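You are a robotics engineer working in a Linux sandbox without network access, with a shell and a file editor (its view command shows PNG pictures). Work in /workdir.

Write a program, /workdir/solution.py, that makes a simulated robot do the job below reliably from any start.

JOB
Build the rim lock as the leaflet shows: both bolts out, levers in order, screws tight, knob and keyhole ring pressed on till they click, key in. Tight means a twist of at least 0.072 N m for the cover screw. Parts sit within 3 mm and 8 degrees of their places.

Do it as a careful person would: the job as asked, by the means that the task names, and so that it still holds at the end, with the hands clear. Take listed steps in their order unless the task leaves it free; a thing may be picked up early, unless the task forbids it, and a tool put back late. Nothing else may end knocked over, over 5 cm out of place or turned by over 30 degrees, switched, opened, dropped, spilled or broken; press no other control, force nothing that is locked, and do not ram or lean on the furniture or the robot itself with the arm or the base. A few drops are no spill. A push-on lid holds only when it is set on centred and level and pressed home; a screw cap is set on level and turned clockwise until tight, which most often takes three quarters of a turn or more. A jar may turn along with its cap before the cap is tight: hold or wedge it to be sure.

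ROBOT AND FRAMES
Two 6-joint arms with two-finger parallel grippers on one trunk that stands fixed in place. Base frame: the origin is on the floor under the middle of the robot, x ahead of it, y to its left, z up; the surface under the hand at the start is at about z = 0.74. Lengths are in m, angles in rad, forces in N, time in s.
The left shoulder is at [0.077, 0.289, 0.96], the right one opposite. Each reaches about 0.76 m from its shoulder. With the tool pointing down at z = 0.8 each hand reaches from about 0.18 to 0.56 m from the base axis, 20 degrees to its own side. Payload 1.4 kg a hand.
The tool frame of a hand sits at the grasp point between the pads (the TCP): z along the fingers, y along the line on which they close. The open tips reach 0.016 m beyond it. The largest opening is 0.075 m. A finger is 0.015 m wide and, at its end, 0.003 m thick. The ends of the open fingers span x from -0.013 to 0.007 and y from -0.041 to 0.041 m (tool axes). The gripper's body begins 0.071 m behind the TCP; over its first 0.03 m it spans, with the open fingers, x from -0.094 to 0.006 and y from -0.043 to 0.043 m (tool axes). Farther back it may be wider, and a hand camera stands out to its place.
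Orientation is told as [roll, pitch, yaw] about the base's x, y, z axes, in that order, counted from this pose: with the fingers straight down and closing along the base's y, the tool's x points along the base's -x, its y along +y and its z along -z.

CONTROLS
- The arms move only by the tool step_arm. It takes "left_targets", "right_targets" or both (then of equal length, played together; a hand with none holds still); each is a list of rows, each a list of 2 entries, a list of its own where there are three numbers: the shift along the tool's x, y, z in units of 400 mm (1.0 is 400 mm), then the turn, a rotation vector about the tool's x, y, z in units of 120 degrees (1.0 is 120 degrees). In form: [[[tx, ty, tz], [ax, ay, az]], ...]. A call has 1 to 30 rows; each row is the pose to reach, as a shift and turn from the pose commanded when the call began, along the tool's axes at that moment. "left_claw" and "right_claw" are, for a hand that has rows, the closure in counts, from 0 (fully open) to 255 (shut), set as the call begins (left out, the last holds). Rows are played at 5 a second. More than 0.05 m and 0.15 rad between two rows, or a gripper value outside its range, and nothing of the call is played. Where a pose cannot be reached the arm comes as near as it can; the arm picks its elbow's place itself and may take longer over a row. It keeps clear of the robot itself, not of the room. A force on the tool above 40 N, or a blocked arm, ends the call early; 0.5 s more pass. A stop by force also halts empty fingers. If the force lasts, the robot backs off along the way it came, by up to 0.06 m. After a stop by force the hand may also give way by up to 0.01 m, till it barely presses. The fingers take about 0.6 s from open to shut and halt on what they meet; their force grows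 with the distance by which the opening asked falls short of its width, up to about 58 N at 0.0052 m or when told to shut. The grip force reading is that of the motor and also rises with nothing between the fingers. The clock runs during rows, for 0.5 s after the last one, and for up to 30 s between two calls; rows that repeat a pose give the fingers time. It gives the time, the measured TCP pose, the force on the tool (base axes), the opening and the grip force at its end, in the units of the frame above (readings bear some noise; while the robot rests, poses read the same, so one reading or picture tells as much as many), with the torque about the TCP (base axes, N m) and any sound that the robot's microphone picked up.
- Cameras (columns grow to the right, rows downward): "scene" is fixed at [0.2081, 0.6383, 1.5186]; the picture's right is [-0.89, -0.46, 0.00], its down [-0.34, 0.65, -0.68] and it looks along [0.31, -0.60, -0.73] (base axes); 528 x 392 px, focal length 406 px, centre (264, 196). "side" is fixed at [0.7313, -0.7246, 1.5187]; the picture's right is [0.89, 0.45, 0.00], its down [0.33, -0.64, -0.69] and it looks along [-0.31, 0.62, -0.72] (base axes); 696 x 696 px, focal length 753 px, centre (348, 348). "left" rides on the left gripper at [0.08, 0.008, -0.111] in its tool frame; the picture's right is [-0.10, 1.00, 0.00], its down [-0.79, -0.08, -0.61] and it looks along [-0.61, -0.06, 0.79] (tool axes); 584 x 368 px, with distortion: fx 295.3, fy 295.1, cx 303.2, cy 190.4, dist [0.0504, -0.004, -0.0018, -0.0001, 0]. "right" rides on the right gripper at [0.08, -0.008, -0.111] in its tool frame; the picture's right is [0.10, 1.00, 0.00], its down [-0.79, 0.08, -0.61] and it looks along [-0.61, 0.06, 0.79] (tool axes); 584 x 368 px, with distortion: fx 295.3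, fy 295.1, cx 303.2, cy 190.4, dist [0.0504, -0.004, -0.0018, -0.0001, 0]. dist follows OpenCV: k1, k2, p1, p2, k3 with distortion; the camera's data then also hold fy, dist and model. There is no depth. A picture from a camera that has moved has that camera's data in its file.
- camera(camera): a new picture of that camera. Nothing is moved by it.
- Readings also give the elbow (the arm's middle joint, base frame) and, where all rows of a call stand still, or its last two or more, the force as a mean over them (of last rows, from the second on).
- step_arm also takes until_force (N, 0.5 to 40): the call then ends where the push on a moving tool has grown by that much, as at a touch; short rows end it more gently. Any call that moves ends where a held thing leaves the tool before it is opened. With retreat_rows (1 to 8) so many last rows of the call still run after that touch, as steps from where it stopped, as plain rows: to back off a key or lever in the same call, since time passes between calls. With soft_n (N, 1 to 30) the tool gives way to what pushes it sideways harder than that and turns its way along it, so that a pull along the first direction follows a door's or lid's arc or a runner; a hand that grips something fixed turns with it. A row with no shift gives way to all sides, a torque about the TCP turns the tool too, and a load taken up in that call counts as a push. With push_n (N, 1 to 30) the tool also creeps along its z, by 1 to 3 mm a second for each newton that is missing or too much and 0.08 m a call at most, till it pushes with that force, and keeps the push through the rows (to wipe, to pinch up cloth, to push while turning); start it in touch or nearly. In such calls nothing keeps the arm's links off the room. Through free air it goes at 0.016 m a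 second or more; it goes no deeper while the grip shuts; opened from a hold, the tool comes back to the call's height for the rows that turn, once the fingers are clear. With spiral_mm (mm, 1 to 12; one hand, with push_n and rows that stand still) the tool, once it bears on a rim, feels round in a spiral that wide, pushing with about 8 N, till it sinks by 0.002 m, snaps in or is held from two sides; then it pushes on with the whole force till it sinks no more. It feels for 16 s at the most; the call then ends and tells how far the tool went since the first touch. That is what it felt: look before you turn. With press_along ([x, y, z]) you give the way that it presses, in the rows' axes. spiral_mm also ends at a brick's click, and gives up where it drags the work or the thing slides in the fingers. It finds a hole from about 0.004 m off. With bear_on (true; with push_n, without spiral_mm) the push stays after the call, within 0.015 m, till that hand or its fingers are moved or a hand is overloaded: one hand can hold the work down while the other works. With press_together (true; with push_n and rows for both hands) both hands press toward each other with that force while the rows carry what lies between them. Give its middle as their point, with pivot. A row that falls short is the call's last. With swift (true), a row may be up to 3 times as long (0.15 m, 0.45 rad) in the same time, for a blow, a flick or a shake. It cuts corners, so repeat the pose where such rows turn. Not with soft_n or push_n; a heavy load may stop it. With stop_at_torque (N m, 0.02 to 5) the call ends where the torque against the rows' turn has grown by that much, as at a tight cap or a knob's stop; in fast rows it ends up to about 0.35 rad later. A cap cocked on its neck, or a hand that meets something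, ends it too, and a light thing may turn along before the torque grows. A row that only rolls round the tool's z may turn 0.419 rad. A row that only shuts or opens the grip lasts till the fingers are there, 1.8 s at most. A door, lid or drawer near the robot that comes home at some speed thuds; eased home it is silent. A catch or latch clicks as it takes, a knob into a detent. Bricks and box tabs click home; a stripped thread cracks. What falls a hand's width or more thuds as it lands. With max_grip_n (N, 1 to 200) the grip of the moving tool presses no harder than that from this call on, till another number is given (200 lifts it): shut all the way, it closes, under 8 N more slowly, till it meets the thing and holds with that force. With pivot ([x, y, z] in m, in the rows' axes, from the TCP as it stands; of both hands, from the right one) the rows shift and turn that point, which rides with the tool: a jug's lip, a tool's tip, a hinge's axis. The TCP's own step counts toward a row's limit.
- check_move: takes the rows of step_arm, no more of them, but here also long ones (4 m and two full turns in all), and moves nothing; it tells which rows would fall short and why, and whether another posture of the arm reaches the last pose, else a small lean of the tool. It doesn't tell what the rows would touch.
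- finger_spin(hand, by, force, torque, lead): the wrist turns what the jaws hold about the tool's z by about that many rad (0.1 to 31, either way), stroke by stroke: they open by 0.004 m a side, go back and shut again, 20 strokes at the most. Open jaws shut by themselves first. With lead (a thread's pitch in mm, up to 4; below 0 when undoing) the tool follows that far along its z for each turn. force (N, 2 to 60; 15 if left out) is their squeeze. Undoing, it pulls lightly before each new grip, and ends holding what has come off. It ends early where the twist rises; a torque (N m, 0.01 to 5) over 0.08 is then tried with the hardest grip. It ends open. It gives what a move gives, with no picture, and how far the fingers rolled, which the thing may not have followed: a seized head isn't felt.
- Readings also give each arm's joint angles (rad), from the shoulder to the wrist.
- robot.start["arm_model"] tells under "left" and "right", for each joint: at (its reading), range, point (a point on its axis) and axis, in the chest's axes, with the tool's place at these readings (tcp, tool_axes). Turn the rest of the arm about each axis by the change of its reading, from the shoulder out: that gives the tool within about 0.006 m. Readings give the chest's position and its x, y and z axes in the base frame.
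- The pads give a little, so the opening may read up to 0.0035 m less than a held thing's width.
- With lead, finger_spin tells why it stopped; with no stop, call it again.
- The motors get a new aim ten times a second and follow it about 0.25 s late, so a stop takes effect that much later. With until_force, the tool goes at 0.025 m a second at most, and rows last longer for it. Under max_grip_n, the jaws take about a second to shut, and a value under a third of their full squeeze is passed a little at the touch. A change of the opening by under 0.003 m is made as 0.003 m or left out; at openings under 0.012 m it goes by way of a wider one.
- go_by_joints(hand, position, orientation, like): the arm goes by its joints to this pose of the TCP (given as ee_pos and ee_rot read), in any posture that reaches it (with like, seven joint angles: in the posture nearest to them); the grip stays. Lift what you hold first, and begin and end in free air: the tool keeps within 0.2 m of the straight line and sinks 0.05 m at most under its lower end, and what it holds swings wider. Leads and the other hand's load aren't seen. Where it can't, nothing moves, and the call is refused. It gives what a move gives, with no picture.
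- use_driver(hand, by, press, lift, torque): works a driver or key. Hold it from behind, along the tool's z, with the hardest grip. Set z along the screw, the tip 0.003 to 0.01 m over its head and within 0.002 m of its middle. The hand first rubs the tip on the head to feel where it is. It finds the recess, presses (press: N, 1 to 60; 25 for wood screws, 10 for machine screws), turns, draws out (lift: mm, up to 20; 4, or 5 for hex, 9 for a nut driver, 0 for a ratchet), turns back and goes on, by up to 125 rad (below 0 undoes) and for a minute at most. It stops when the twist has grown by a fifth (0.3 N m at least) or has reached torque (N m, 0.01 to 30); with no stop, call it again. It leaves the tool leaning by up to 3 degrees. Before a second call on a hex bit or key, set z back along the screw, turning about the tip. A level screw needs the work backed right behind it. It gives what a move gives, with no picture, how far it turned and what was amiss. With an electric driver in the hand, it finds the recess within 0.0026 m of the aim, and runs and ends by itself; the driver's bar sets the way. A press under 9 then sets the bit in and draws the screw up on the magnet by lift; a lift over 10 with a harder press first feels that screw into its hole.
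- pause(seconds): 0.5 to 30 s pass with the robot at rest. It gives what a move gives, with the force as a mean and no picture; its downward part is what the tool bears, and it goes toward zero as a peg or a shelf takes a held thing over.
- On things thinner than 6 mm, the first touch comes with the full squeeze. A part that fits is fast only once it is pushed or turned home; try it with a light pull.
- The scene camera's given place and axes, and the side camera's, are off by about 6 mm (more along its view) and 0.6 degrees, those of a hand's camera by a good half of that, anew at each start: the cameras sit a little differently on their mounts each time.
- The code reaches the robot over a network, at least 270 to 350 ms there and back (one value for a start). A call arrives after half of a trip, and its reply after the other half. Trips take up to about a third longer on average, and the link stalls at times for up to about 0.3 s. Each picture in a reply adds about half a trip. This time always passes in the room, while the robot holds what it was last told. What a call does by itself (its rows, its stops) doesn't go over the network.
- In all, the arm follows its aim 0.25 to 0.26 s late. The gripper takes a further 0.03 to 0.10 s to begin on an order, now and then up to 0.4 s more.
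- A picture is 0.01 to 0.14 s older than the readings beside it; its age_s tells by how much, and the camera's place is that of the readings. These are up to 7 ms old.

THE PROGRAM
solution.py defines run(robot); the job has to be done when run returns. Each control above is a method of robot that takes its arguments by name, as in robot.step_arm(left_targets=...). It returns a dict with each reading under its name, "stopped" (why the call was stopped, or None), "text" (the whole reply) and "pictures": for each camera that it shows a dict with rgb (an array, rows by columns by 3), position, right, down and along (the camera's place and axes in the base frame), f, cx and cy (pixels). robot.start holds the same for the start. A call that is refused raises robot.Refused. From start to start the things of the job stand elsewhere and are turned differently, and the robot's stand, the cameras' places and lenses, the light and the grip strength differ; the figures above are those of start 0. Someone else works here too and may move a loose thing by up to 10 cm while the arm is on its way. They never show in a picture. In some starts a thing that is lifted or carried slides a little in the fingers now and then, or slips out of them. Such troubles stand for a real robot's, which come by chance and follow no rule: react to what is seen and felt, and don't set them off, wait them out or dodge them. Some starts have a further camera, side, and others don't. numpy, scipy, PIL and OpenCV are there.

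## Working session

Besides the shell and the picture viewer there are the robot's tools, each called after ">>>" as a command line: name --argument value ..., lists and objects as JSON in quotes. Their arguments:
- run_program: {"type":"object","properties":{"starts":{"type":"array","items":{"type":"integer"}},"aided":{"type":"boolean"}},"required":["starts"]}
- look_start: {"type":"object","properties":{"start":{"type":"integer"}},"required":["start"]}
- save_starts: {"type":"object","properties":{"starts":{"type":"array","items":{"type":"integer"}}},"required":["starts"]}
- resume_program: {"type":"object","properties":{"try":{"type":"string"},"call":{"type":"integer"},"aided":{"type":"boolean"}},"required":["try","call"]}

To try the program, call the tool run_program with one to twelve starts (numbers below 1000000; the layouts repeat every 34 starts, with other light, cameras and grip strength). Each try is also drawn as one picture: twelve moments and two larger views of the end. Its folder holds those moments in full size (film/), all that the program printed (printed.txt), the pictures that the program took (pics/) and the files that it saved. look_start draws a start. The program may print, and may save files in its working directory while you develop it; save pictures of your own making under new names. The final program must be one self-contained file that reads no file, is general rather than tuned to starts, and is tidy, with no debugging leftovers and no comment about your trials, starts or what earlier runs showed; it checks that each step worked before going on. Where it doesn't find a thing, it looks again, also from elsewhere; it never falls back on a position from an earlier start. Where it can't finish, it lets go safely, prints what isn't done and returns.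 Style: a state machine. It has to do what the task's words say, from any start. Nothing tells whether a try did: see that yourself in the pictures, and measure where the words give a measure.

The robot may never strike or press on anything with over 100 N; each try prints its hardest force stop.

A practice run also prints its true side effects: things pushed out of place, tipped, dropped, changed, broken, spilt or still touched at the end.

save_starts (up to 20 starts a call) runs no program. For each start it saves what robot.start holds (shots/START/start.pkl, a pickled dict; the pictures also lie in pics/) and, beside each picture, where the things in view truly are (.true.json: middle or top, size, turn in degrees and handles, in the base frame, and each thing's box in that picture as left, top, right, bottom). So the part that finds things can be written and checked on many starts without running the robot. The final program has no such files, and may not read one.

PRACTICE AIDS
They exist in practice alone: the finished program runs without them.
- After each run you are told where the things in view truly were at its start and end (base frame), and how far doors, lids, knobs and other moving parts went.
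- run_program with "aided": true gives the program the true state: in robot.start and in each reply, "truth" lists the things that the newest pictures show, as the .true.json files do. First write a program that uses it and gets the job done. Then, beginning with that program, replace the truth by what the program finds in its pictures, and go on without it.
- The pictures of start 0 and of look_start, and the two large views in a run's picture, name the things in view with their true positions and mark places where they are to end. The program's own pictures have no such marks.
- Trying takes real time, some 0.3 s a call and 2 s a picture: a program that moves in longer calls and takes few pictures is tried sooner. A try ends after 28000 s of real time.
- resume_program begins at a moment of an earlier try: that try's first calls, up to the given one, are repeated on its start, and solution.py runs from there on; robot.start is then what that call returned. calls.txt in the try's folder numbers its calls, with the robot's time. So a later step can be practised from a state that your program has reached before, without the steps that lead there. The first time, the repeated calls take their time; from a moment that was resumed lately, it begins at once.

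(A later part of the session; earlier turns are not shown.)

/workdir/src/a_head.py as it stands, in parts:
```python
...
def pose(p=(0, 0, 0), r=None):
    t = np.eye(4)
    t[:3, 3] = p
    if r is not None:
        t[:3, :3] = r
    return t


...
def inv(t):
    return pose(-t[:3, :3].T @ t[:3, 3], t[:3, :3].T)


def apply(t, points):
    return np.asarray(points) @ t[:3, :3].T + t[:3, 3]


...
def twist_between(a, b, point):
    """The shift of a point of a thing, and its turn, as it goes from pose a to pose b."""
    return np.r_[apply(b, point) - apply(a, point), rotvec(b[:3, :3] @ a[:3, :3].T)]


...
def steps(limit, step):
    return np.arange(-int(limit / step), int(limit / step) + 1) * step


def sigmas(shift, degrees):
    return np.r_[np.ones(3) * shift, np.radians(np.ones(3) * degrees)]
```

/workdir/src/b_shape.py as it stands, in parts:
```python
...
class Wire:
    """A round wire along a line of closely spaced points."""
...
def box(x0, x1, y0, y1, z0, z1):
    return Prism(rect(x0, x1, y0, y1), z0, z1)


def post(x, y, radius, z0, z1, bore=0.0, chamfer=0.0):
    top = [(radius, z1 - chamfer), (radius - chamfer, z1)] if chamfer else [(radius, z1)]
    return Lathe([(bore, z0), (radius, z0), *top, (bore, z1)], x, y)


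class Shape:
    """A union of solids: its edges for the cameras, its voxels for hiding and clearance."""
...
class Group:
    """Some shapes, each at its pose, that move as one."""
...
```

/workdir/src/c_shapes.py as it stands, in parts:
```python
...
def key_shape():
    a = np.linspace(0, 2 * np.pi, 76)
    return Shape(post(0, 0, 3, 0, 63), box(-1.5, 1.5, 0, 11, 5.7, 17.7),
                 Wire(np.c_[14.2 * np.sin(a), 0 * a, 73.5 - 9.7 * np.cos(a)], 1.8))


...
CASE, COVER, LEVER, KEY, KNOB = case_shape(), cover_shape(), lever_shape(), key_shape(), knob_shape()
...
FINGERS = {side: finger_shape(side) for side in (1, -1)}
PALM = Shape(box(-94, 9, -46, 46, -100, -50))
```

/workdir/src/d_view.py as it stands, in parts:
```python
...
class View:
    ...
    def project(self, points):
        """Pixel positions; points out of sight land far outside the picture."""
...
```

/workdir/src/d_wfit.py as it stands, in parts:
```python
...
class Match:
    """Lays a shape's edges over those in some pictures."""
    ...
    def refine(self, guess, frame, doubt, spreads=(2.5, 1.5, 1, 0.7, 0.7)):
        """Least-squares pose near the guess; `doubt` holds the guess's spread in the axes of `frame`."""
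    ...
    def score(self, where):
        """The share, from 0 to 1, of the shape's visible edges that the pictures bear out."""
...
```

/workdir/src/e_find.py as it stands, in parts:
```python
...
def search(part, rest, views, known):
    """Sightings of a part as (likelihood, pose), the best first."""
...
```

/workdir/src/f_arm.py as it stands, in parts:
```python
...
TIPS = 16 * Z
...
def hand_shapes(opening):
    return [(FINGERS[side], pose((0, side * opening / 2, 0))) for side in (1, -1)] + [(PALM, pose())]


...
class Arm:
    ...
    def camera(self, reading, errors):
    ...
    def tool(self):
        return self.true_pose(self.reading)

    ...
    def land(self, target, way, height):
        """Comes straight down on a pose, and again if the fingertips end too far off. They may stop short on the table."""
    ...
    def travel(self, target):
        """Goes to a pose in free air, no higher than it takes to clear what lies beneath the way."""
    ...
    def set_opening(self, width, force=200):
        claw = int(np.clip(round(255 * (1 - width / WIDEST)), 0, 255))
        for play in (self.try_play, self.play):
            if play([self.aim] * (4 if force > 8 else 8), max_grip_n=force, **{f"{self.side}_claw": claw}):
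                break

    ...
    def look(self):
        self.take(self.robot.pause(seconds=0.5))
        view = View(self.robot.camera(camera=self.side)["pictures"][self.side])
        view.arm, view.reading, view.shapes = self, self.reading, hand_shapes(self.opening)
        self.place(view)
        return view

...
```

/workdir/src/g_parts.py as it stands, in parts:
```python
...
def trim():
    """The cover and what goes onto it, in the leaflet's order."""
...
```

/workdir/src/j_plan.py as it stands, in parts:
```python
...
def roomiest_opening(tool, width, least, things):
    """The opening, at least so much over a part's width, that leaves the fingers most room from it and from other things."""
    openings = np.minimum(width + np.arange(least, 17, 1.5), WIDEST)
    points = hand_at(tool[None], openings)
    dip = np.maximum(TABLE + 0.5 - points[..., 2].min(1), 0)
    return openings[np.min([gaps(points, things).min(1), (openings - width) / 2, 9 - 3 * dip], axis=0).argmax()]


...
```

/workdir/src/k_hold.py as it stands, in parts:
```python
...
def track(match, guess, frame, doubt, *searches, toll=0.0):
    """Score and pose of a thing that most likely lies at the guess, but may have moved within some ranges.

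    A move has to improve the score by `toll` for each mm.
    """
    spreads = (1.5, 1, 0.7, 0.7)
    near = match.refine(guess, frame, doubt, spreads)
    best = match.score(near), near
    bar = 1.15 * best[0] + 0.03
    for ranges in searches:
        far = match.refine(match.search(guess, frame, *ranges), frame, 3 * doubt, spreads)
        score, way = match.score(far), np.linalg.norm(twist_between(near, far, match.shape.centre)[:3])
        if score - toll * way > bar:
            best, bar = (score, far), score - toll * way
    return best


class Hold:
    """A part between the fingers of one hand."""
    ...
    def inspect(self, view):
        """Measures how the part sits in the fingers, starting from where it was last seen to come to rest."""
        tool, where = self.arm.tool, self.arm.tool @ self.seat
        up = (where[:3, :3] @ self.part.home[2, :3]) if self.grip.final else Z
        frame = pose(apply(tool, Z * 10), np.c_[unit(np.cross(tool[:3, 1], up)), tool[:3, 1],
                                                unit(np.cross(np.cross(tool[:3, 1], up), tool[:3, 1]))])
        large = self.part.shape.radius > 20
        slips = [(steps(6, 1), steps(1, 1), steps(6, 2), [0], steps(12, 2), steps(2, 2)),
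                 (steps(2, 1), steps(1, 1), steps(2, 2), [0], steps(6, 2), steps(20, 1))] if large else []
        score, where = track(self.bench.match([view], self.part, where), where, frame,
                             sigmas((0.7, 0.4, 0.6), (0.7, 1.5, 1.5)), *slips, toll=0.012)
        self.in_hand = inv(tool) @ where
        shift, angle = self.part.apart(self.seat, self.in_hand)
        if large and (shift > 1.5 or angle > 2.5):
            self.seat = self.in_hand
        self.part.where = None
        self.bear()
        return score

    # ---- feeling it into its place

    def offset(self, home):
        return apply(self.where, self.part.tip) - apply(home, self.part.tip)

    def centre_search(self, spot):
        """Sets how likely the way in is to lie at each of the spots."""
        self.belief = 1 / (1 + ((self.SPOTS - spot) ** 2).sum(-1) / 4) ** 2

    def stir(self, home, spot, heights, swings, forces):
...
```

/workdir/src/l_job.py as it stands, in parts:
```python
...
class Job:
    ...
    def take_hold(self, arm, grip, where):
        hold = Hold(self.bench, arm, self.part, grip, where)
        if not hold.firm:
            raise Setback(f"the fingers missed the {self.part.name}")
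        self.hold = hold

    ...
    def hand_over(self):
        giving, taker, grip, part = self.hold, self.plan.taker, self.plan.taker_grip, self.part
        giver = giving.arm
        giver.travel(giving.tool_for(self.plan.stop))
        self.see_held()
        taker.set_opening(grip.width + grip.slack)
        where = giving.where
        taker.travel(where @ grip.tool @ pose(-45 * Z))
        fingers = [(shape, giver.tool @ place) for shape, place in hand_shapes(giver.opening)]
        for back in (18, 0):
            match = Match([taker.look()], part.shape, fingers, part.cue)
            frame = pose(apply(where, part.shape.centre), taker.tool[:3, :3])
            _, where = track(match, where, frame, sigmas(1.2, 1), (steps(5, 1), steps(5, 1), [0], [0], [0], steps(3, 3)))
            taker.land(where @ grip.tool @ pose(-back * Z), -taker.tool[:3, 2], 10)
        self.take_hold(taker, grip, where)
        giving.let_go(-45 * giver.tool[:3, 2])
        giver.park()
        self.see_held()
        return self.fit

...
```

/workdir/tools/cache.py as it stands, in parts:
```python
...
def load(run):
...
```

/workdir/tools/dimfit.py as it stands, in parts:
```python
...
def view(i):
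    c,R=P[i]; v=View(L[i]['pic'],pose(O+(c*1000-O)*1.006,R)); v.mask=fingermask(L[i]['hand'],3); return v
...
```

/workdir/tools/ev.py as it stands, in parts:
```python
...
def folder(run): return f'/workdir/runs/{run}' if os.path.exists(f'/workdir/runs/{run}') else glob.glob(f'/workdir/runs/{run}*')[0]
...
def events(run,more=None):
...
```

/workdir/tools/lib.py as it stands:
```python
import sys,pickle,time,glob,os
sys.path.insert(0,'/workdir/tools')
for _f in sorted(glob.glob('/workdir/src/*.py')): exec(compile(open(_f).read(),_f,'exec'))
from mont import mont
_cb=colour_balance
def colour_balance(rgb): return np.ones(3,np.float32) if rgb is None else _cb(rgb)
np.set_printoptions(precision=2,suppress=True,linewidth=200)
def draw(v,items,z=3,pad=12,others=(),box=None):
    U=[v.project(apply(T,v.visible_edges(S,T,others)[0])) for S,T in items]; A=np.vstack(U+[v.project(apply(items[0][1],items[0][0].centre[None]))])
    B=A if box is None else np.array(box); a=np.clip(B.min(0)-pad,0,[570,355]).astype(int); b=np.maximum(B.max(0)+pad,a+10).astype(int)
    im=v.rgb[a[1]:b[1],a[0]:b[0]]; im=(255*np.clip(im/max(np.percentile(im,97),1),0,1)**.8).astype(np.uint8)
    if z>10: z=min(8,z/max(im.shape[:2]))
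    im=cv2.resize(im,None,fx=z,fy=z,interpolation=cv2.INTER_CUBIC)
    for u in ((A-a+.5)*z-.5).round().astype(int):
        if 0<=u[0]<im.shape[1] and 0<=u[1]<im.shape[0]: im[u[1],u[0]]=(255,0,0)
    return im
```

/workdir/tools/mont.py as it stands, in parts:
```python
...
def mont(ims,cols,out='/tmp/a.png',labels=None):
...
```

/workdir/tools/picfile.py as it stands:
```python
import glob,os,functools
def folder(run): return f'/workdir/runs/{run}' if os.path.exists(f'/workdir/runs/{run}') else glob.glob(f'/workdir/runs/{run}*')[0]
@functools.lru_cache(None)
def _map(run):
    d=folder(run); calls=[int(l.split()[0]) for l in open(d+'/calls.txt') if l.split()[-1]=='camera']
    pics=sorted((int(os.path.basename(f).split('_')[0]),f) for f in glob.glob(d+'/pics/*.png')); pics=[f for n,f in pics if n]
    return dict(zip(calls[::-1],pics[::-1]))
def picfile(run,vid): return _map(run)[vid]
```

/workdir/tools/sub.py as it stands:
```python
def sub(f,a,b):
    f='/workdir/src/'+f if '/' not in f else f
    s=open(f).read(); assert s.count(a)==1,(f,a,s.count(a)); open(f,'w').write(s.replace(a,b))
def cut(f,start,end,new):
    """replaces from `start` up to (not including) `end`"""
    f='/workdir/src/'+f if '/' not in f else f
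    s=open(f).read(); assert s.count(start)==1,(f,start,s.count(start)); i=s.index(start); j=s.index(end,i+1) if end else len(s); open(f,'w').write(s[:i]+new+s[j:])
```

```bash
cd /workdir/tools; cat > /tmp/v.py <<'EOF'
import sys; sys.path.insert(0,'/workdir/tools')
from ev import *
def key(a=14.2,b=9.7,c=73.5,w=1.8,r=3,t=0,top=63,e=11,z0=5.7,z1=17.7):
    ang=np.linspace(0,2*np.pi,76)
    return Shape(post(0,0,r,t,top),box(-1.5,1.5,0,e,z0,z1),Wire(np.c_[a*np.sin(ang),0*ang,c-b*np.cos(ang)],w))
S=[]
for f in sorted(glob.glob('/workdir/runs/0[2-4]*/events.pkl')):
    run=f.split('/')[-2]
    if not os.path.exists(f'/workdir/runs/{run}/calls.txt'): continue
    try: V,F=events(run)
    except Exception as e: continue
    for o in F:
        if o.name=='KEY' and o.score>0.3 and o.kind=='track': S.append((run,o))
print(len(S))
for run,o in S:
    v=o.views[0]; print(run,v.vid,'open %.0f'%v.opening,'z %.0f'%apply(o.found,KEY.centre)[2],'up %.2f'%o.found[2,2],'d %.0f'%np.linalg.norm(v.eye-apply(o.found,KEY.centre)),'%.2f'%o.score,end=' | ')
EOF
OMP_NUM_THREADS=1 timeout 500 python3 /tmp/v.py
```

```text
31
044_start119 1181 open 20 z 744 up -0.12 d 192 0.46 | 044_start119 1185 open 14 z 744 up -0.12 d 166 0.47 | 044_start119 1192 open 6 z 744 up -0.12 d 151 0.32 | 044_start119 1195 open 6 z 782 up -0.09 d 162 0.49 | 044_start119 1207 open 12 z 933 up 0.67 d 189 0.31 | 044_start119 1222 open 4 z 839 up 1.00 d 175 0.45 | 044_start119 1225 open 4 z 827 up 1.00 d 175 0.34 | 044_start119 1235 open 4 z 827 up 1.00 d 175 0.36 | 044_start119 1245 open 4 z 825 up 0.99 d 177 0.44 | 044_start119 1255 open 4 z 827 up 1.00 d 177 0.35 | 044_start131 911 open 20 z 743 up -0.12 d 186 0.51 | 044_start131 915 open 14 z 743 up -0.12 d 163 0.47 | 044_start131 922 open 5 z 743 up -0.12 d 150 0.43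 | 044_start131 925 open 5 z 783 up -0.13 d 160 0.55 | 044_start131 929 open 5 z 927 up 0.92 d 160 0.44 | 044_start131 947 open 5 z 930 up 0.94 d 156 0.41 | 044_start131 950 open 5 z 842 up 1.00 d 156 0.53 | 044_start131 953 open 5 z 825 up 1.00 d 156 0.50 | 044_start131 961 open 5 z 825 up 1.00 d 156 0.50 | 044_start131 969 open 5 z 825 up 1.00 d 156 0.48 | 044_start131 978 open 5 z 825 up 1.00 d 156 0.48 | 044_start131 987 open 5 z 813 up 0.97 d 160 0.38 | 044_start131 1008 open 20 z 746 up -0.19 d 194 0.53 | 044_start131 1012 open 14 z 745 up -0.19 d 168 0.49 | 044_start131 1018 open 6 z 738 up -0.09 d 157 0.48 | 044_start131 1021 open 6 z 783 up -0.08 d 157 0.54 | 044_start131 1024 open 6 z 929 up 0.53 d 158 0.44 | 044_start131 1048 open 4 z 933 up 0.48 d 184 0.49 | 044_start131 1051 open 4 z 841 up 1.00 d 184 0.57 | 044_start131 1054 open 4 z 825 up 1.00 d 184 0.55 | 044_start131 1067 open 75 z 793 up 1.00 d 174 0.52 | 
```

```bash
cd /workdir/tools; cat > /tmp/v.py <<'EOF'
import sys; sys.path.insert(0,'/workdir/tools')
from ev import *
P0=dict(a=14.2,b=9.7,c=73.5,w=1.8,r=3,t=0,e=11,z0=5.7,z1=17.7)
def key(a,b,c,w,r,t,e,z0,z1):
    ang=np.linspace(0,2*np.pi,76)
    return Shape(post(0,0,r,t,c-b-0.8),box(-1.5,1.5,0,e,z0,z1),Wire(np.c_[a*np.sin(ang),0*ang,c-b*np.cos(ang)],w))
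S=[]
for run,vids in (('044_start119',(1181,1185)),('044_start131',(911,915,1008,1012,1067))):
    V,F=events(run)
    for o in F:
        if o.name=='KEY' and o.views[0].vid in vids or o.name=='KEY' and o.views[-1].vid in vids:
            for v in o.views: v.balance=np.ones(3,np.float32); S.append((v,o.found,o.others))
for cue in ('shade','tint'):
    def f(p):
        K=key(**p); s=[]
        for v,w,others in S:
            m=Match([v],K,others,cue); w=m.refine(w,pose(apply(w,KEY.centre)),sigmas((1.5,1.5,0.3),(0.5,0.5,3)),(1.5,1,1,.7,.7)); s.append(m.score(w))
        return np.mean(s)
    p=dict(P0); best=f(p); print(cue,'start %.3f'%best)
    for step in (0.5,0.25):
        for k in p:
            for sg in (1,-1):
                while True:
                    q=dict(p); q[k]+=sg*step*(0.4 if k in 'wr' else 1); s=f(q)
                    if s>best+0.001: p,best=q,s
                    else: break
    print(cue,{k:round(v,2) for k,v in p.items()},'%.3f'%best,flush=True)
ims=[draw(v,[(KEY,w)],z=500,others=o,pad=8) for v,w,o in S]; mont(ims,4)
EOF
rm -f /tmp/a.png; OMP_NUM_THREADS=1 timeout 550 python3 /tmp/v.py
```

```text
shade start 0.504
shade {'a': 12.45, 'b': 10.2, 'c': 73.5, 'w': 1.8, 'r': 2.8, 't': 0, 'e': 11, 'z0': 5.7, 'z1': 17.7} 0.569
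tint start 0.443
tint {'a': 12.2, 'b': 10.2, 'c': 74.5, 'w': 2.0, 'r': 2.6, 't': 0, 'e': 11, 'z0': 5.7, 'z1': 17.7} 0.550
```

View /tmp/a.png

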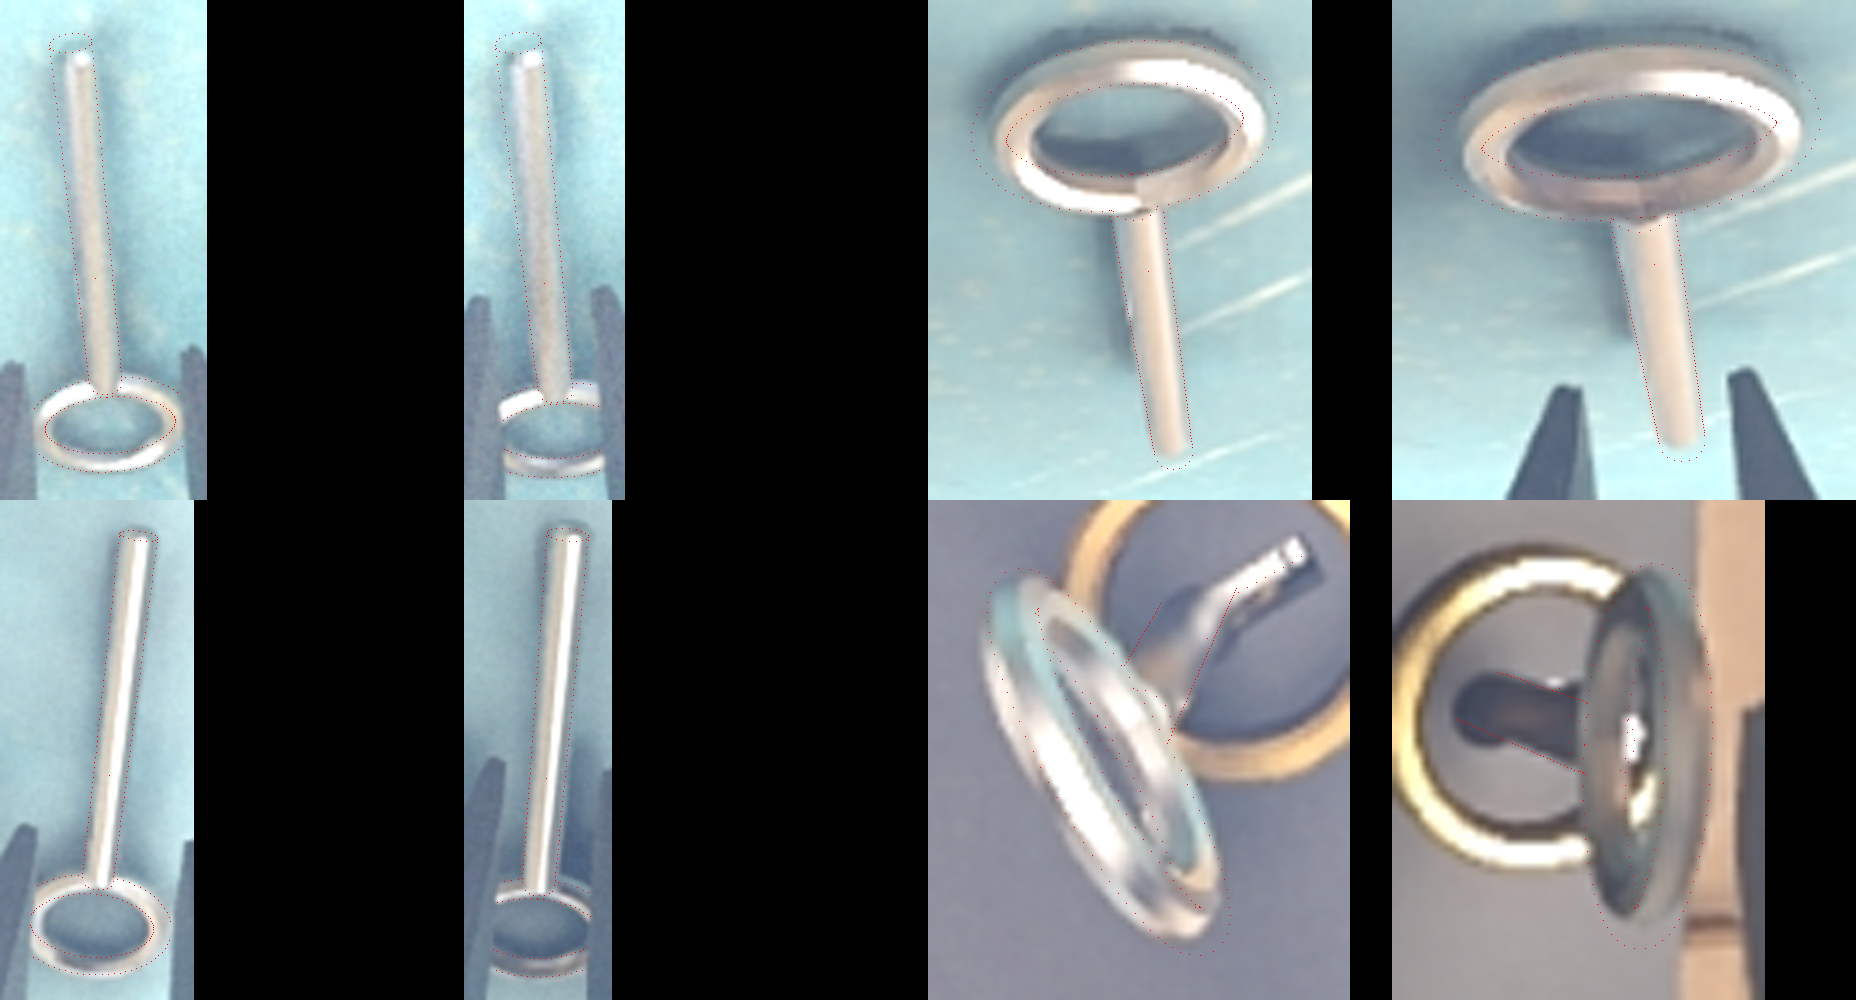

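```bash
cd /workdir; python3 - <<'EOF'
import sys; sys.path.insert(0,'/workdir/tools')
from sub import *
sub('c_shapes.py','''post(0, 0, 3, 0, 63), box(-1.5, 1.5, 0, 11, 5.7, 17.7),
                 Wire(np.c_[14.2 * np.sin(a), 0 * a, 73.5 - 9.7 * np.cos(a)], 1.8))''','''post(0, 0, 2.8, 0, 62.5), box(-1.5, 1.5, 0, 11, 5.7, 17.7),
                 Wire(np.c_[12.35 * np.sin(a), 0 * a, 73.5 - 10.2 * np.cos(a)], 1.95))''')
EOF
cd tools; cat > /tmp/v.py <<'EOF'
import sys; sys.path.insert(0,'/workdir/tools')
from ev import *
from types import SimpleNamespace as NS
part=next(p for p in trim() if p.name=='key')
def chain(run,vids,final,in_hand=None):
    V,F=events(run); h=Hold.__new__(Hold); h.part=part; h.grip=NS(final=final); h.bear=lambda:None; out=[]
    for k,vid in enumerate(vids):
        f=next(f for f in F if f.views[0].vid==vid and f.name=='KEY'); v=f.views[0]; v.balance=np.ones(3,np.float32); h.arm=NS(tool=v.tool)
        if k==0: h.seat=h.in_hand=first=inv(v.tool)@f.guess if in_hand is None else in_hand
        over=any(s is COVER for s,w in f.others) and final and k>0
        h.bench=NS(match=lambda views,p,w: Match(views,KEY,f.others,'shade' if over else 'tint'))
        s=h.inspect(v); t=twist_between(first,h.in_hand,(0,0,76 if final else 38)); o=twist_between(first,inv(v.tool)@f.found,(0,0,76 if final else 38))
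        print('  ',vid,'score %.2f (old %.2f)'%(s,f.score),'in tool',t[:3],np.degrees(t[3:]),'tip',apply(h.in_hand,(0,0,0)),'| old',o[:3],np.degrees(o[3:])); out.append((v,v.tool@h.in_hand,f.others))
    return h,out
ims=[]; labels=[]
for run,give,vids,take in (('044_start119',(1192,1195,1198),(1202,1207),(1218,1222,1225,1235,1245,1255)),('044_start131',(922,925,929),(934,937),(947,950,953,961,969,978)),('044_start131',(1018,1021,1024),(1028,1035),(1048,1051,1054))):
    print(run); h,o=chain(run,give,False); where=o[-1][1]
    V,F=events(run); f=open(folder(run)+'/events.pkl','rb'); raw={}
    while True:
        try: e=pickle.load(f)
        except Exception: break
        if e[0]=='fit' and e[2][0] in vids: raw[e[2][0]]=e
    fingers=[(s,w) for s,(_,w) in zip((FINGERS[1],FINGERS[-1],PALM),raw[vids[0]][4])]
    G=Group((KEY,where),*fingers[:2]); T=pose(); c=apply(where,KEY.centre)
    for vid in vids:
        v=V[vid]; v.balance=np.ones(3,np.float32); frame=pose(apply(T,c),v.camera[:3,:3])
        m=Match([v],G,[],'shade'); g=m.search(T,frame,steps(12,1),steps(12,1),steps(6,3),[0],[0],steps(2,2)); T=m.refine(g,frame,sigmas(3,1.5)); 
        k=Match([v],KEY,fingers,'shade'); w=k.refine(T@where,frame,sigmas(1,1))
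        print('  ',vid,'group',twist_between(pose(),T,c)[:3],np.degrees(twist_between(pose(),T,c)[3:]),'score %.2f'%m.score(T),'key score %.2f'%k.score(T@where),'refined %.2f'%k.score(w),twist_between(T@where,w,(0,0,76))[:3])
        G.centre=c; ims.append(draw(v,[(G,T)],z=400,box=v.project(apply(T@where,KEY.skin)),pad=40)); labels.append(str(vid))
    h,o=chain(run,take,True)
    for v,w,others in o[1:3]: ims.append(draw(v,[(KEY,w)],z=400,pad=20,others=others)); labels.append(str(v.vid))
mont(ims,4,labels=labels)
EOF
rm -f /tmp/a.png; OMP_NUM_THREADS=1 timeout 550 python3 /tmp/v.py
```

```text
044_start119
   1192 score 0.34 (old 0.32) in tool [-0.87  0.33 -0.29] [-0.04 -0.29 -0.56] tip [35.52 -0.05  7.48] | old [-0.85  0.16 -0.39] [-0.04 -0.52 -0.94]
   1195 score 0.45 (old 0.49) in tool [-0.91  0.   -0.27] [-0.02 -0.46 -0.14] tip [35.48 -0.09  7.62] | old [-7.79 -0.24  8.06] [ 0.02 -2.25 -0.24]
   1198 score 0.23 (old 0.19) in tool [-0.61  0.42 -0.32] [0.34 0.7  0.48] tip [35.69  0.76  6.8 ] | old [-7.97  0.4   7.96] [-0.52 -2.24 -0.26]
   1202 group [-2.32 -1.34 -1.23] [-0.24  0.81  1.78] score 0.36 key score 0.40 refined 0.43 [-0.22  0.15  0.07]
   1207 group [-3.93 -1.66 -1.78] [0.42 0.56 0.92] score 0.33 key score 0.30 refined 0.36 [-0.47 -0.18 -0.71]
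   1218 score 0.19 (old 0.24) in tool [ 0.15  0.12 -0.15] [-0.42 -1.25 -0.29] tip [-28.63   0.75  75.7 ] | old [ 0.2   0.21 -0.15] [-0.62 -1.3  -0.28]
   1222 score 0.51 (old 0.45) in tool [ 0.11  0.07 -0.04] [-0.46 -0.8  -0.08] tip [-28.11   0.69  75.97] | old [ 0.19  0.15 -0.02] [-0.33 -0.85  0.09]
   1225 score 0.34 (old 0.34) in tool [ 0.06 -0.15 -0.04] [ 0.41 -0.54  0.23] tip [-27.82  -0.76  76.06] | old [ 0.15 -0.09 -0.04] [ 0.47 -0.66  0.52]
   1235 score 0.35 (old 0.36) in tool [-0.12 -0.15 -0.16] [ 0.93 -0.64  0.26] tip [-28.13  -1.42  75.9 ] | old [-0.07 -0.22 -0.14] [ 0.91 -0.83  0.45]
   1245 score 0.36 (old 0.44) in tool [-0.2  -0.44 -0.12] [ 0.74 -0.27  1.34] tip [-27.72  -1.85  76.07] | old [ 5.27 -0.37  4.13] [ 0.39 -7.86 -0.87]
   1255 score 0.38 (old 0.35) in tool [ 1.6   3.85 -1.33] [  3.57   1.66 -17.67] tip [-23.27   4.93  75.53] | old [5.38 0.05 4.03] [ 0.2  -8.44  0.45]
044_start131
   922 score 0.57 (old 0.43) in tool [ 1.35 -0.43  0.52] [-0.12  1.09  0.67] tip [-25.63  -0.72  38.02] | old [ 0.86 -0.23  0.69] [-0.57  0.41 -0.7 ]
   925 score 0.56 (old 0.55) in tool [0.51 0.08 0.6 ] [-0.94 -0.48  0.07] tip [-27.13   0.43  37.28] | old [-3.68 -0.57  9.36] [-2.   -0.98  0.57]
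   929 score 0.48 (old 0.44) in tool [1.23 1.03 1.17] [-1.9   0.59  0.04] tip [-25.97   1.79  38.4 ] | old [-3.42  0.6   9.78] [-2.28 -0.92 -0.2 ]
   934 group [-0.79  2.32 -1.21] [ 1.63  0.27 -1.02] score 0.57 key score 0.58 refined 0.59 [ 0.27 -0.39 -0.25]
   937 group [-1.09  1.8  -0.15] [ 0.85  0.48 -0.73] score 0.49 key score 0.50 refined 0.57 [ 1.04 -1.02  0.25]
   947 score 0.31 (old 0.41) in tool [-0.22  0.09 -0.2 ] [ 0.24 -1.55 -0.27] tip [33.36 -0.36 72.25] | old [-2.04 -0.29 -3.08] [-3.09 -1.62 -5.01]
   950 score 0.42 (old 0.53) in tool [ 0.23  0.11 -0.26] [0.84 0.57 0.91] tip [36.27 -0.25 70.81] | old [-2.28  0.07 -3.37] [-2.5  -1.58 -4.6 ]
   953 score 0.42 (old 0.50) in tool [-0.31  0.06 -0.45] [ 0.72 -1.03  1.14] tip [33.87 -0.03 71.68] | old [-2.45 -0.09 -3.31] [-2.8  -1.29 -4.48]
   961 score 0.42 (old 0.50) in tool [ 0.47  0.16 -0.17] [ 0.2  -0.26 -0.03] tip [35.55 -0.09 71.45] | old [-2.57 -0.1  -3.37] [-2.94 -0.79 -4.58]
   969 score 0.41 (old 0.48) in tool [ 0.53  0.22 -0.14] [0.41 0.12 0.01] tip [36.04 -0.25 71.24] | old [-2.46 -0.1  -3.36] [-3.13 -0.66 -5.1 ]
   978 score 0.44 (old 0.48) in tool [ 0.5   0.27 -0.2 ] [ 0.48  0.09 -0.08] tip [35.98 -0.33 71.19] | old [-2.54 -0.1  -3.4 ] [-3.06 -0.39 -4.92]
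044_start131
   1018 score 0.48 (old 0.48) in tool [-0.19 -0.75 -0.07] [-0.11 -2.79  1.06] tip [36.13 -0.04 14.61] | old [-3.65 -0.6   4.91] [-0.05 -5.89  1.21]
   1021 score 0.53 (old 0.54) in tool [ 0.04 -1.02  0.04] [-0.23 -4.02  2.09] tip [36.29  0.37 15.53] | old [-3.44 -0.94  5.08] [-0.09 -6.37  2.38]
   1024 score 0.41 (old 0.44) in tool [-0.2  -0.96 -0.23] [ 0.19 -1.97  1.73] tip [36.14  0.18 13.91] | old [-4.   -0.83  4.96] [ 0.34 -4.62  1.9 ]
   1028 group [-0.97  3.1   0.47] [-1.6   0.26  0.6 ] score 0.47 key score 0.44 refined 0.41 [ 0.39 -0.06  0.38]
   1035 group [-3.8   8.24  2.5 ] [-2.97  0.05  0.24] score 0.47 key score 0.51 refined 0.37 [-0.24  0.02  0.4 ]
   1048 score 0.45 (old 0.49) in tool [5.26 0.47 5.95] [ 0.25 -2.92 -5.55] tip [-35.62   3.16  74.97] | old [5.42 0.34 8.3 ] [-0.56 -3.95 -3.98]
   1051 score 0.58 (old 0.57) in tool [4.92 0.51 5.87] [-0.36 -2.17 -3.77] tip [-35.11   2.95  75.29] | old [5.46 0.27 8.32] [-1.12 -3.71 -2.34]
   1054 score 0.54 (old 0.55) in tool [5.09 0.49 5.94] [-0.35 -2.62 -3.55] tip [-35.48   2.82  75.12] | old [5.37 0.27 8.3 ] [-1.02 -3.81 -2.16]
```

View /tmp/a.png

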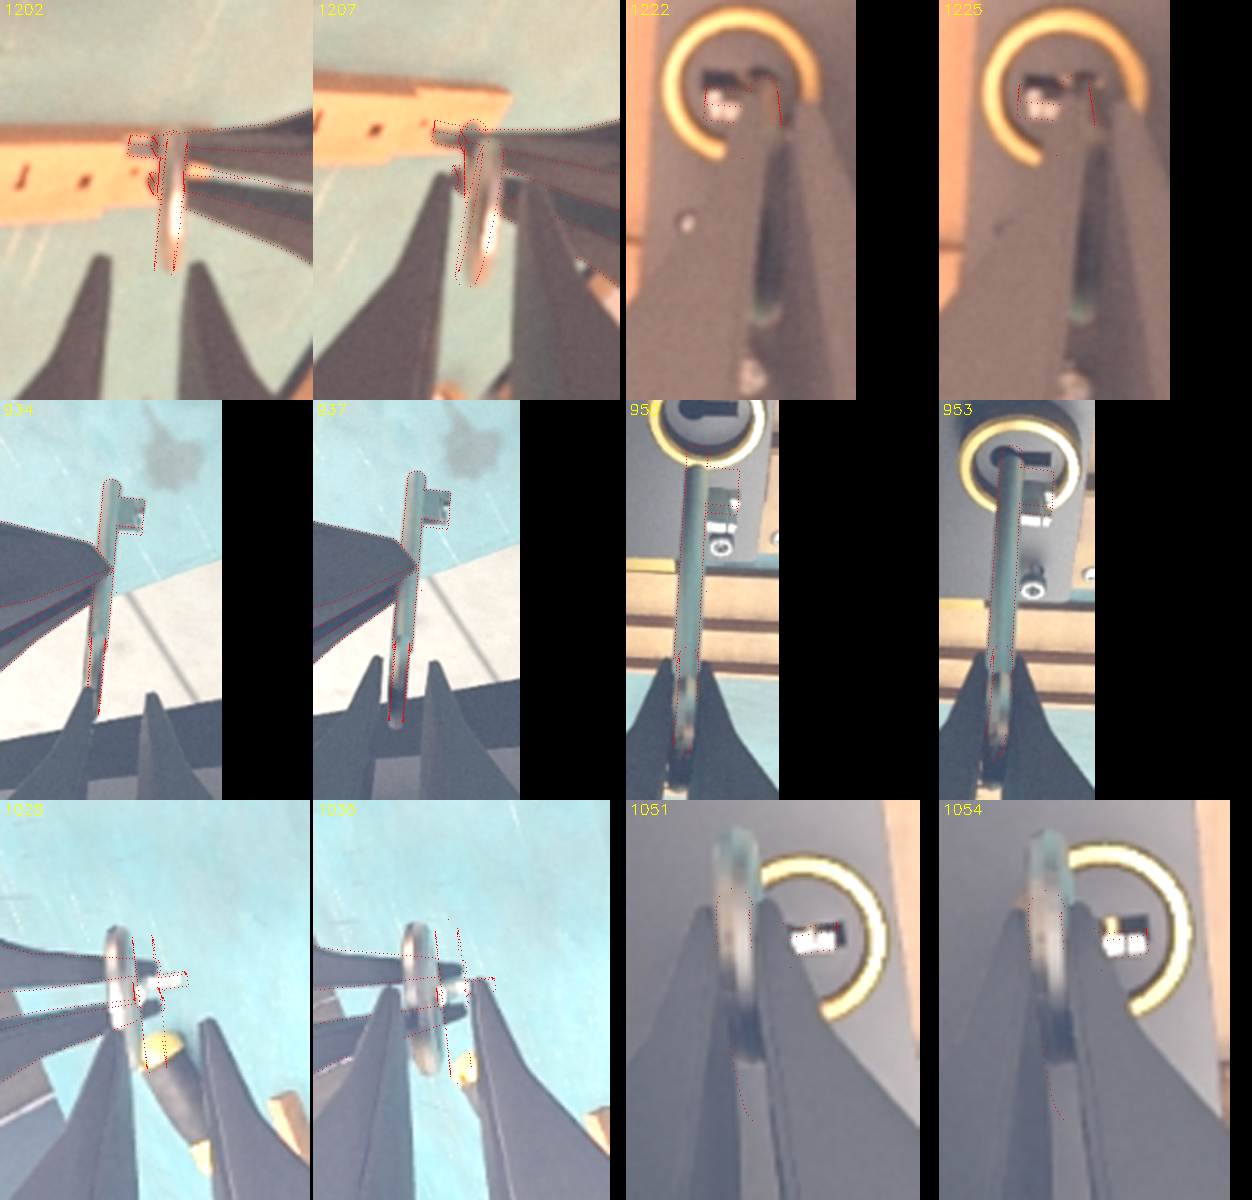

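```bash
cd /workdir; python3 - <<'EOF'
import sys; sys.path.insert(0,'/workdir/tools')
from sub import *
sub('k_hold.py','''        score, way = match.score(far), np.linalg.norm(twist_between(near, far, match.shape.centre)[:3])
''','''        score, way = match.score(far), np.linalg.norm(apply(far - near, match.shape.skin), axis=1).max()
''')
sub('k_hold.py','toll=0.012','toll=0.006')
sub('k_hold.py','''    # ---- feeling it into its place
''','''    def seen_from(self, view):
        """The part's pose as the other hand's camera has it, found by way of the fingers that hold it."""
        tool, fingers = self.arm.tool, hand_shapes(self.arm.opening)[:2]
        match = Match([view], Group((self.part.shape, self.in_hand), *fingers))
        frame = pose(apply(tool, TIPS), view.camera[:3, :3])
        tool = match.search(tool, frame, steps(9, 1), steps(9, 1), steps(6, 3), [0], [0], steps(2, 2))
        tool = match.refine(tool, frame, sigmas(2, 1))
        match = Match([view], self.part.shape, [(shape, tool @ where) for shape, where in fingers])
        return track(match, tool @ self.in_hand, tool @ pose(10 * Z), sigmas(0.7, (0.5, 2, 1)),
                     (steps(2, 1), [0], [0], [0], steps(10, 1), [0]), toll=0.006)[1]

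    # ---- feeling it into its place
''')
cut('l_job.py','''        taker.set_opening(grip.width + grip.slack)
        where = giving.where''','''        self.take_hold(taker, grip, where)''','''        where, fingers = giving.where, [(shape, giver.tool @ place) for shape, place in hand_shapes(giver.opening)]
        taker.set_opening(roomiest_opening(where @ grip.tool, grip.width, grip.slack, [(part.shape, where), *fingers]))
        taker.travel(where @ grip.tool @ pose(-45 * Z))
        for back in (18, 0):
            where = giving.seen_from(taker.look())
            taker.land(where @ grip.tool @ pose(-back * Z), -taker.tool[:3, 2], 10)
''')
EOF
cd tools; python3 - <<'EOF'
s=open('/tmp/v.py').read()
a=s.index("    G=Group((KEY,where)"); b=s.index("    h,o=chain(run,take")
s=s[:a]+'''    h.arm=NS(tool=o[-1][0].tool,opening=5.5)
    for vid in vids:
        v=V[vid]; v.balance=np.ones(3,np.float32); w=h.seen_from(v); print('  ',vid,twist_between(where,w,(0,0,76)))
        ims.append(draw(v,[(KEY,w)],z=400,pad=40)); labels.append(str(vid))
'''+s[b:]
open('/tmp/v.py','w').write(s)
EOF
rm -f /tmp/a.png; OMP_NUM_THREADS=1 timeout 550 python3 /tmp/v.py | cut -c1-110
```

```text
044_start119
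   1192 score 0.34 (old 0.32) in tool [-0.87  0.33 -0.29] [-0.04 -0.29 -0.56] tip [35.52 -0.05  7.48] | old [-
   1195 score 0.45 (old 0.49) in tool [-0.91  0.   -0.27] [-0.02 -0.46 -0.14] tip [35.48 -0.09  7.62] | old [-
   1198 score 0.23 (old 0.19) in tool [-0.61  0.42 -0.32] [0.34 0.7  0.48] tip [35.69  0.76  6.8 ] | old [-7.9
   1202 [-2.05 -2.47  0.   -0.01  0.01  0.04]
   1207 [-4.11 -2.52 -2.91  0.03 -0.    0.01]
   1218 score 0.19 (old 0.24) in tool [ 0.15  0.12 -0.15] [-0.42 -1.25 -0.29] tip [-28.63   0.75  75.7 ] | old
   1222 score 0.51 (old 0.45) in tool [ 0.11  0.07 -0.04] [-0.46 -0.8  -0.08] tip [-28.11   0.69  75.97] | old
   1225 score 0.34 (old 0.34) in tool [ 0.06 -0.15 -0.04] [ 0.41 -0.54  0.23] tip [-27.82  -0.76  76.06] | old
   1235 score 0.35 (old 0.36) in tool [-0.12 -0.15 -0.16] [ 0.93 -0.64  0.26] tip [-28.13  -1.42  75.9 ] | old
   1245 score 0.36 (old 0.44) in tool [-0.2  -0.44 -0.12] [ 0.74 -0.27  1.34] tip [-27.72  -1.85  76.07] | old
   1255 score 0.38 (old 0.35) in tool [ 1.6   3.85 -1.33] [  3.57   1.66 -17.67] tip [-23.27   4.93  75.53] | 
044_start131
   922 score 0.57 (old 0.43) in tool [ 1.35 -0.43  0.52] [-0.12  1.09  0.67] tip [-25.63  -0.72  38.02] | old 
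   925 score 0.56 (old 0.55) in tool [0.51 0.08 0.6 ] [-0.94 -0.48  0.07] tip [-27.13   0.43  37.28] | old [-3
   929 score 0.48 (old 0.44) in tool [1.23 1.03 1.17] [-1.9   0.59  0.04] tip [-25.97   1.79  38.4 ] | old [-3
   934 [-0.87  1.73 -1.87  0.03 -0.   -0.02]
   937 [ 0.06  0.74 -0.27  0.02  0.02  0.01]
   947 score 0.31 (old 0.41) in tool [-0.22  0.09 -0.2 ] [ 0.24 -1.55 -0.27] tip [33.36 -0.36 72.25] | old [-2
   950 score 0.42 (old 0.53) in tool [ 0.23  0.11 -0.26] [0.84 0.57 0.91] tip [36.27 -0.25 70.81] | old [-2.28
   953 score 0.42 (old 0.50) in tool [-0.31  0.06 -0.45] [ 0.72 -1.03  1.14] tip [33.87 -0.03 71.68] | old [-2
   961 score 0.42 (old 0.50) in tool [ 0.47  0.16 -0.17] [ 0.2  -0.26 -0.03] tip [35.55 -0.09 71.45] | old [-2
   969 score 0.41 (old 0.48) in tool [ 0.53  0.22 -0.14] [0.41 0.12 0.01] tip [36.04 -0.25 71.24] | old [-2.46
   978 score 0.44 (old 0.48) in tool [ 0.5   0.27 -0.2 ] [ 0.48  0.09 -0.08] tip [35.98 -0.33 71.19] | old [-2
044_start131
   1018 score 0.48 (old 0.48) in tool [-0.19 -0.75 -0.07] [-0.11 -2.79  1.06] tip [36.13 -0.04 14.61] | old [-
   1021 score 0.53 (old 0.54) in tool [ 0.04 -1.02  0.04] [-0.23 -4.02  2.09] tip [36.29  0.37 15.53] | old [-
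   1024 score 0.41 (old 0.44) in tool [-0.2  -0.96 -0.23] [ 0.19 -1.97  1.73] tip [36.14  0.18 13.91] | old [-
   1028 [-2.44  0.05  3.11  0.03  0.01  0.05]
   1035 [-3.11  9.19  1.83 -0.04  0.01 -0.02]
   1048 score 0.45 (old 0.49) in tool [5.26 0.47 5.95] [ 0.25 -2.92 -5.55] tip [-35.62   3.16  74.97] | old [5
   1051 score 0.58 (old 0.57) in tool [4.92 0.51 5.87] [-0.36 -2.17 -3.77] tip [-35.11   2.95  75.29] | old [5
   1054 score 0.54 (old 0.55) in tool [5.09 0.49 5.94] [-0.35 -2.62 -3.55] tip [-35.48   2.82  75.12] | old [5
```

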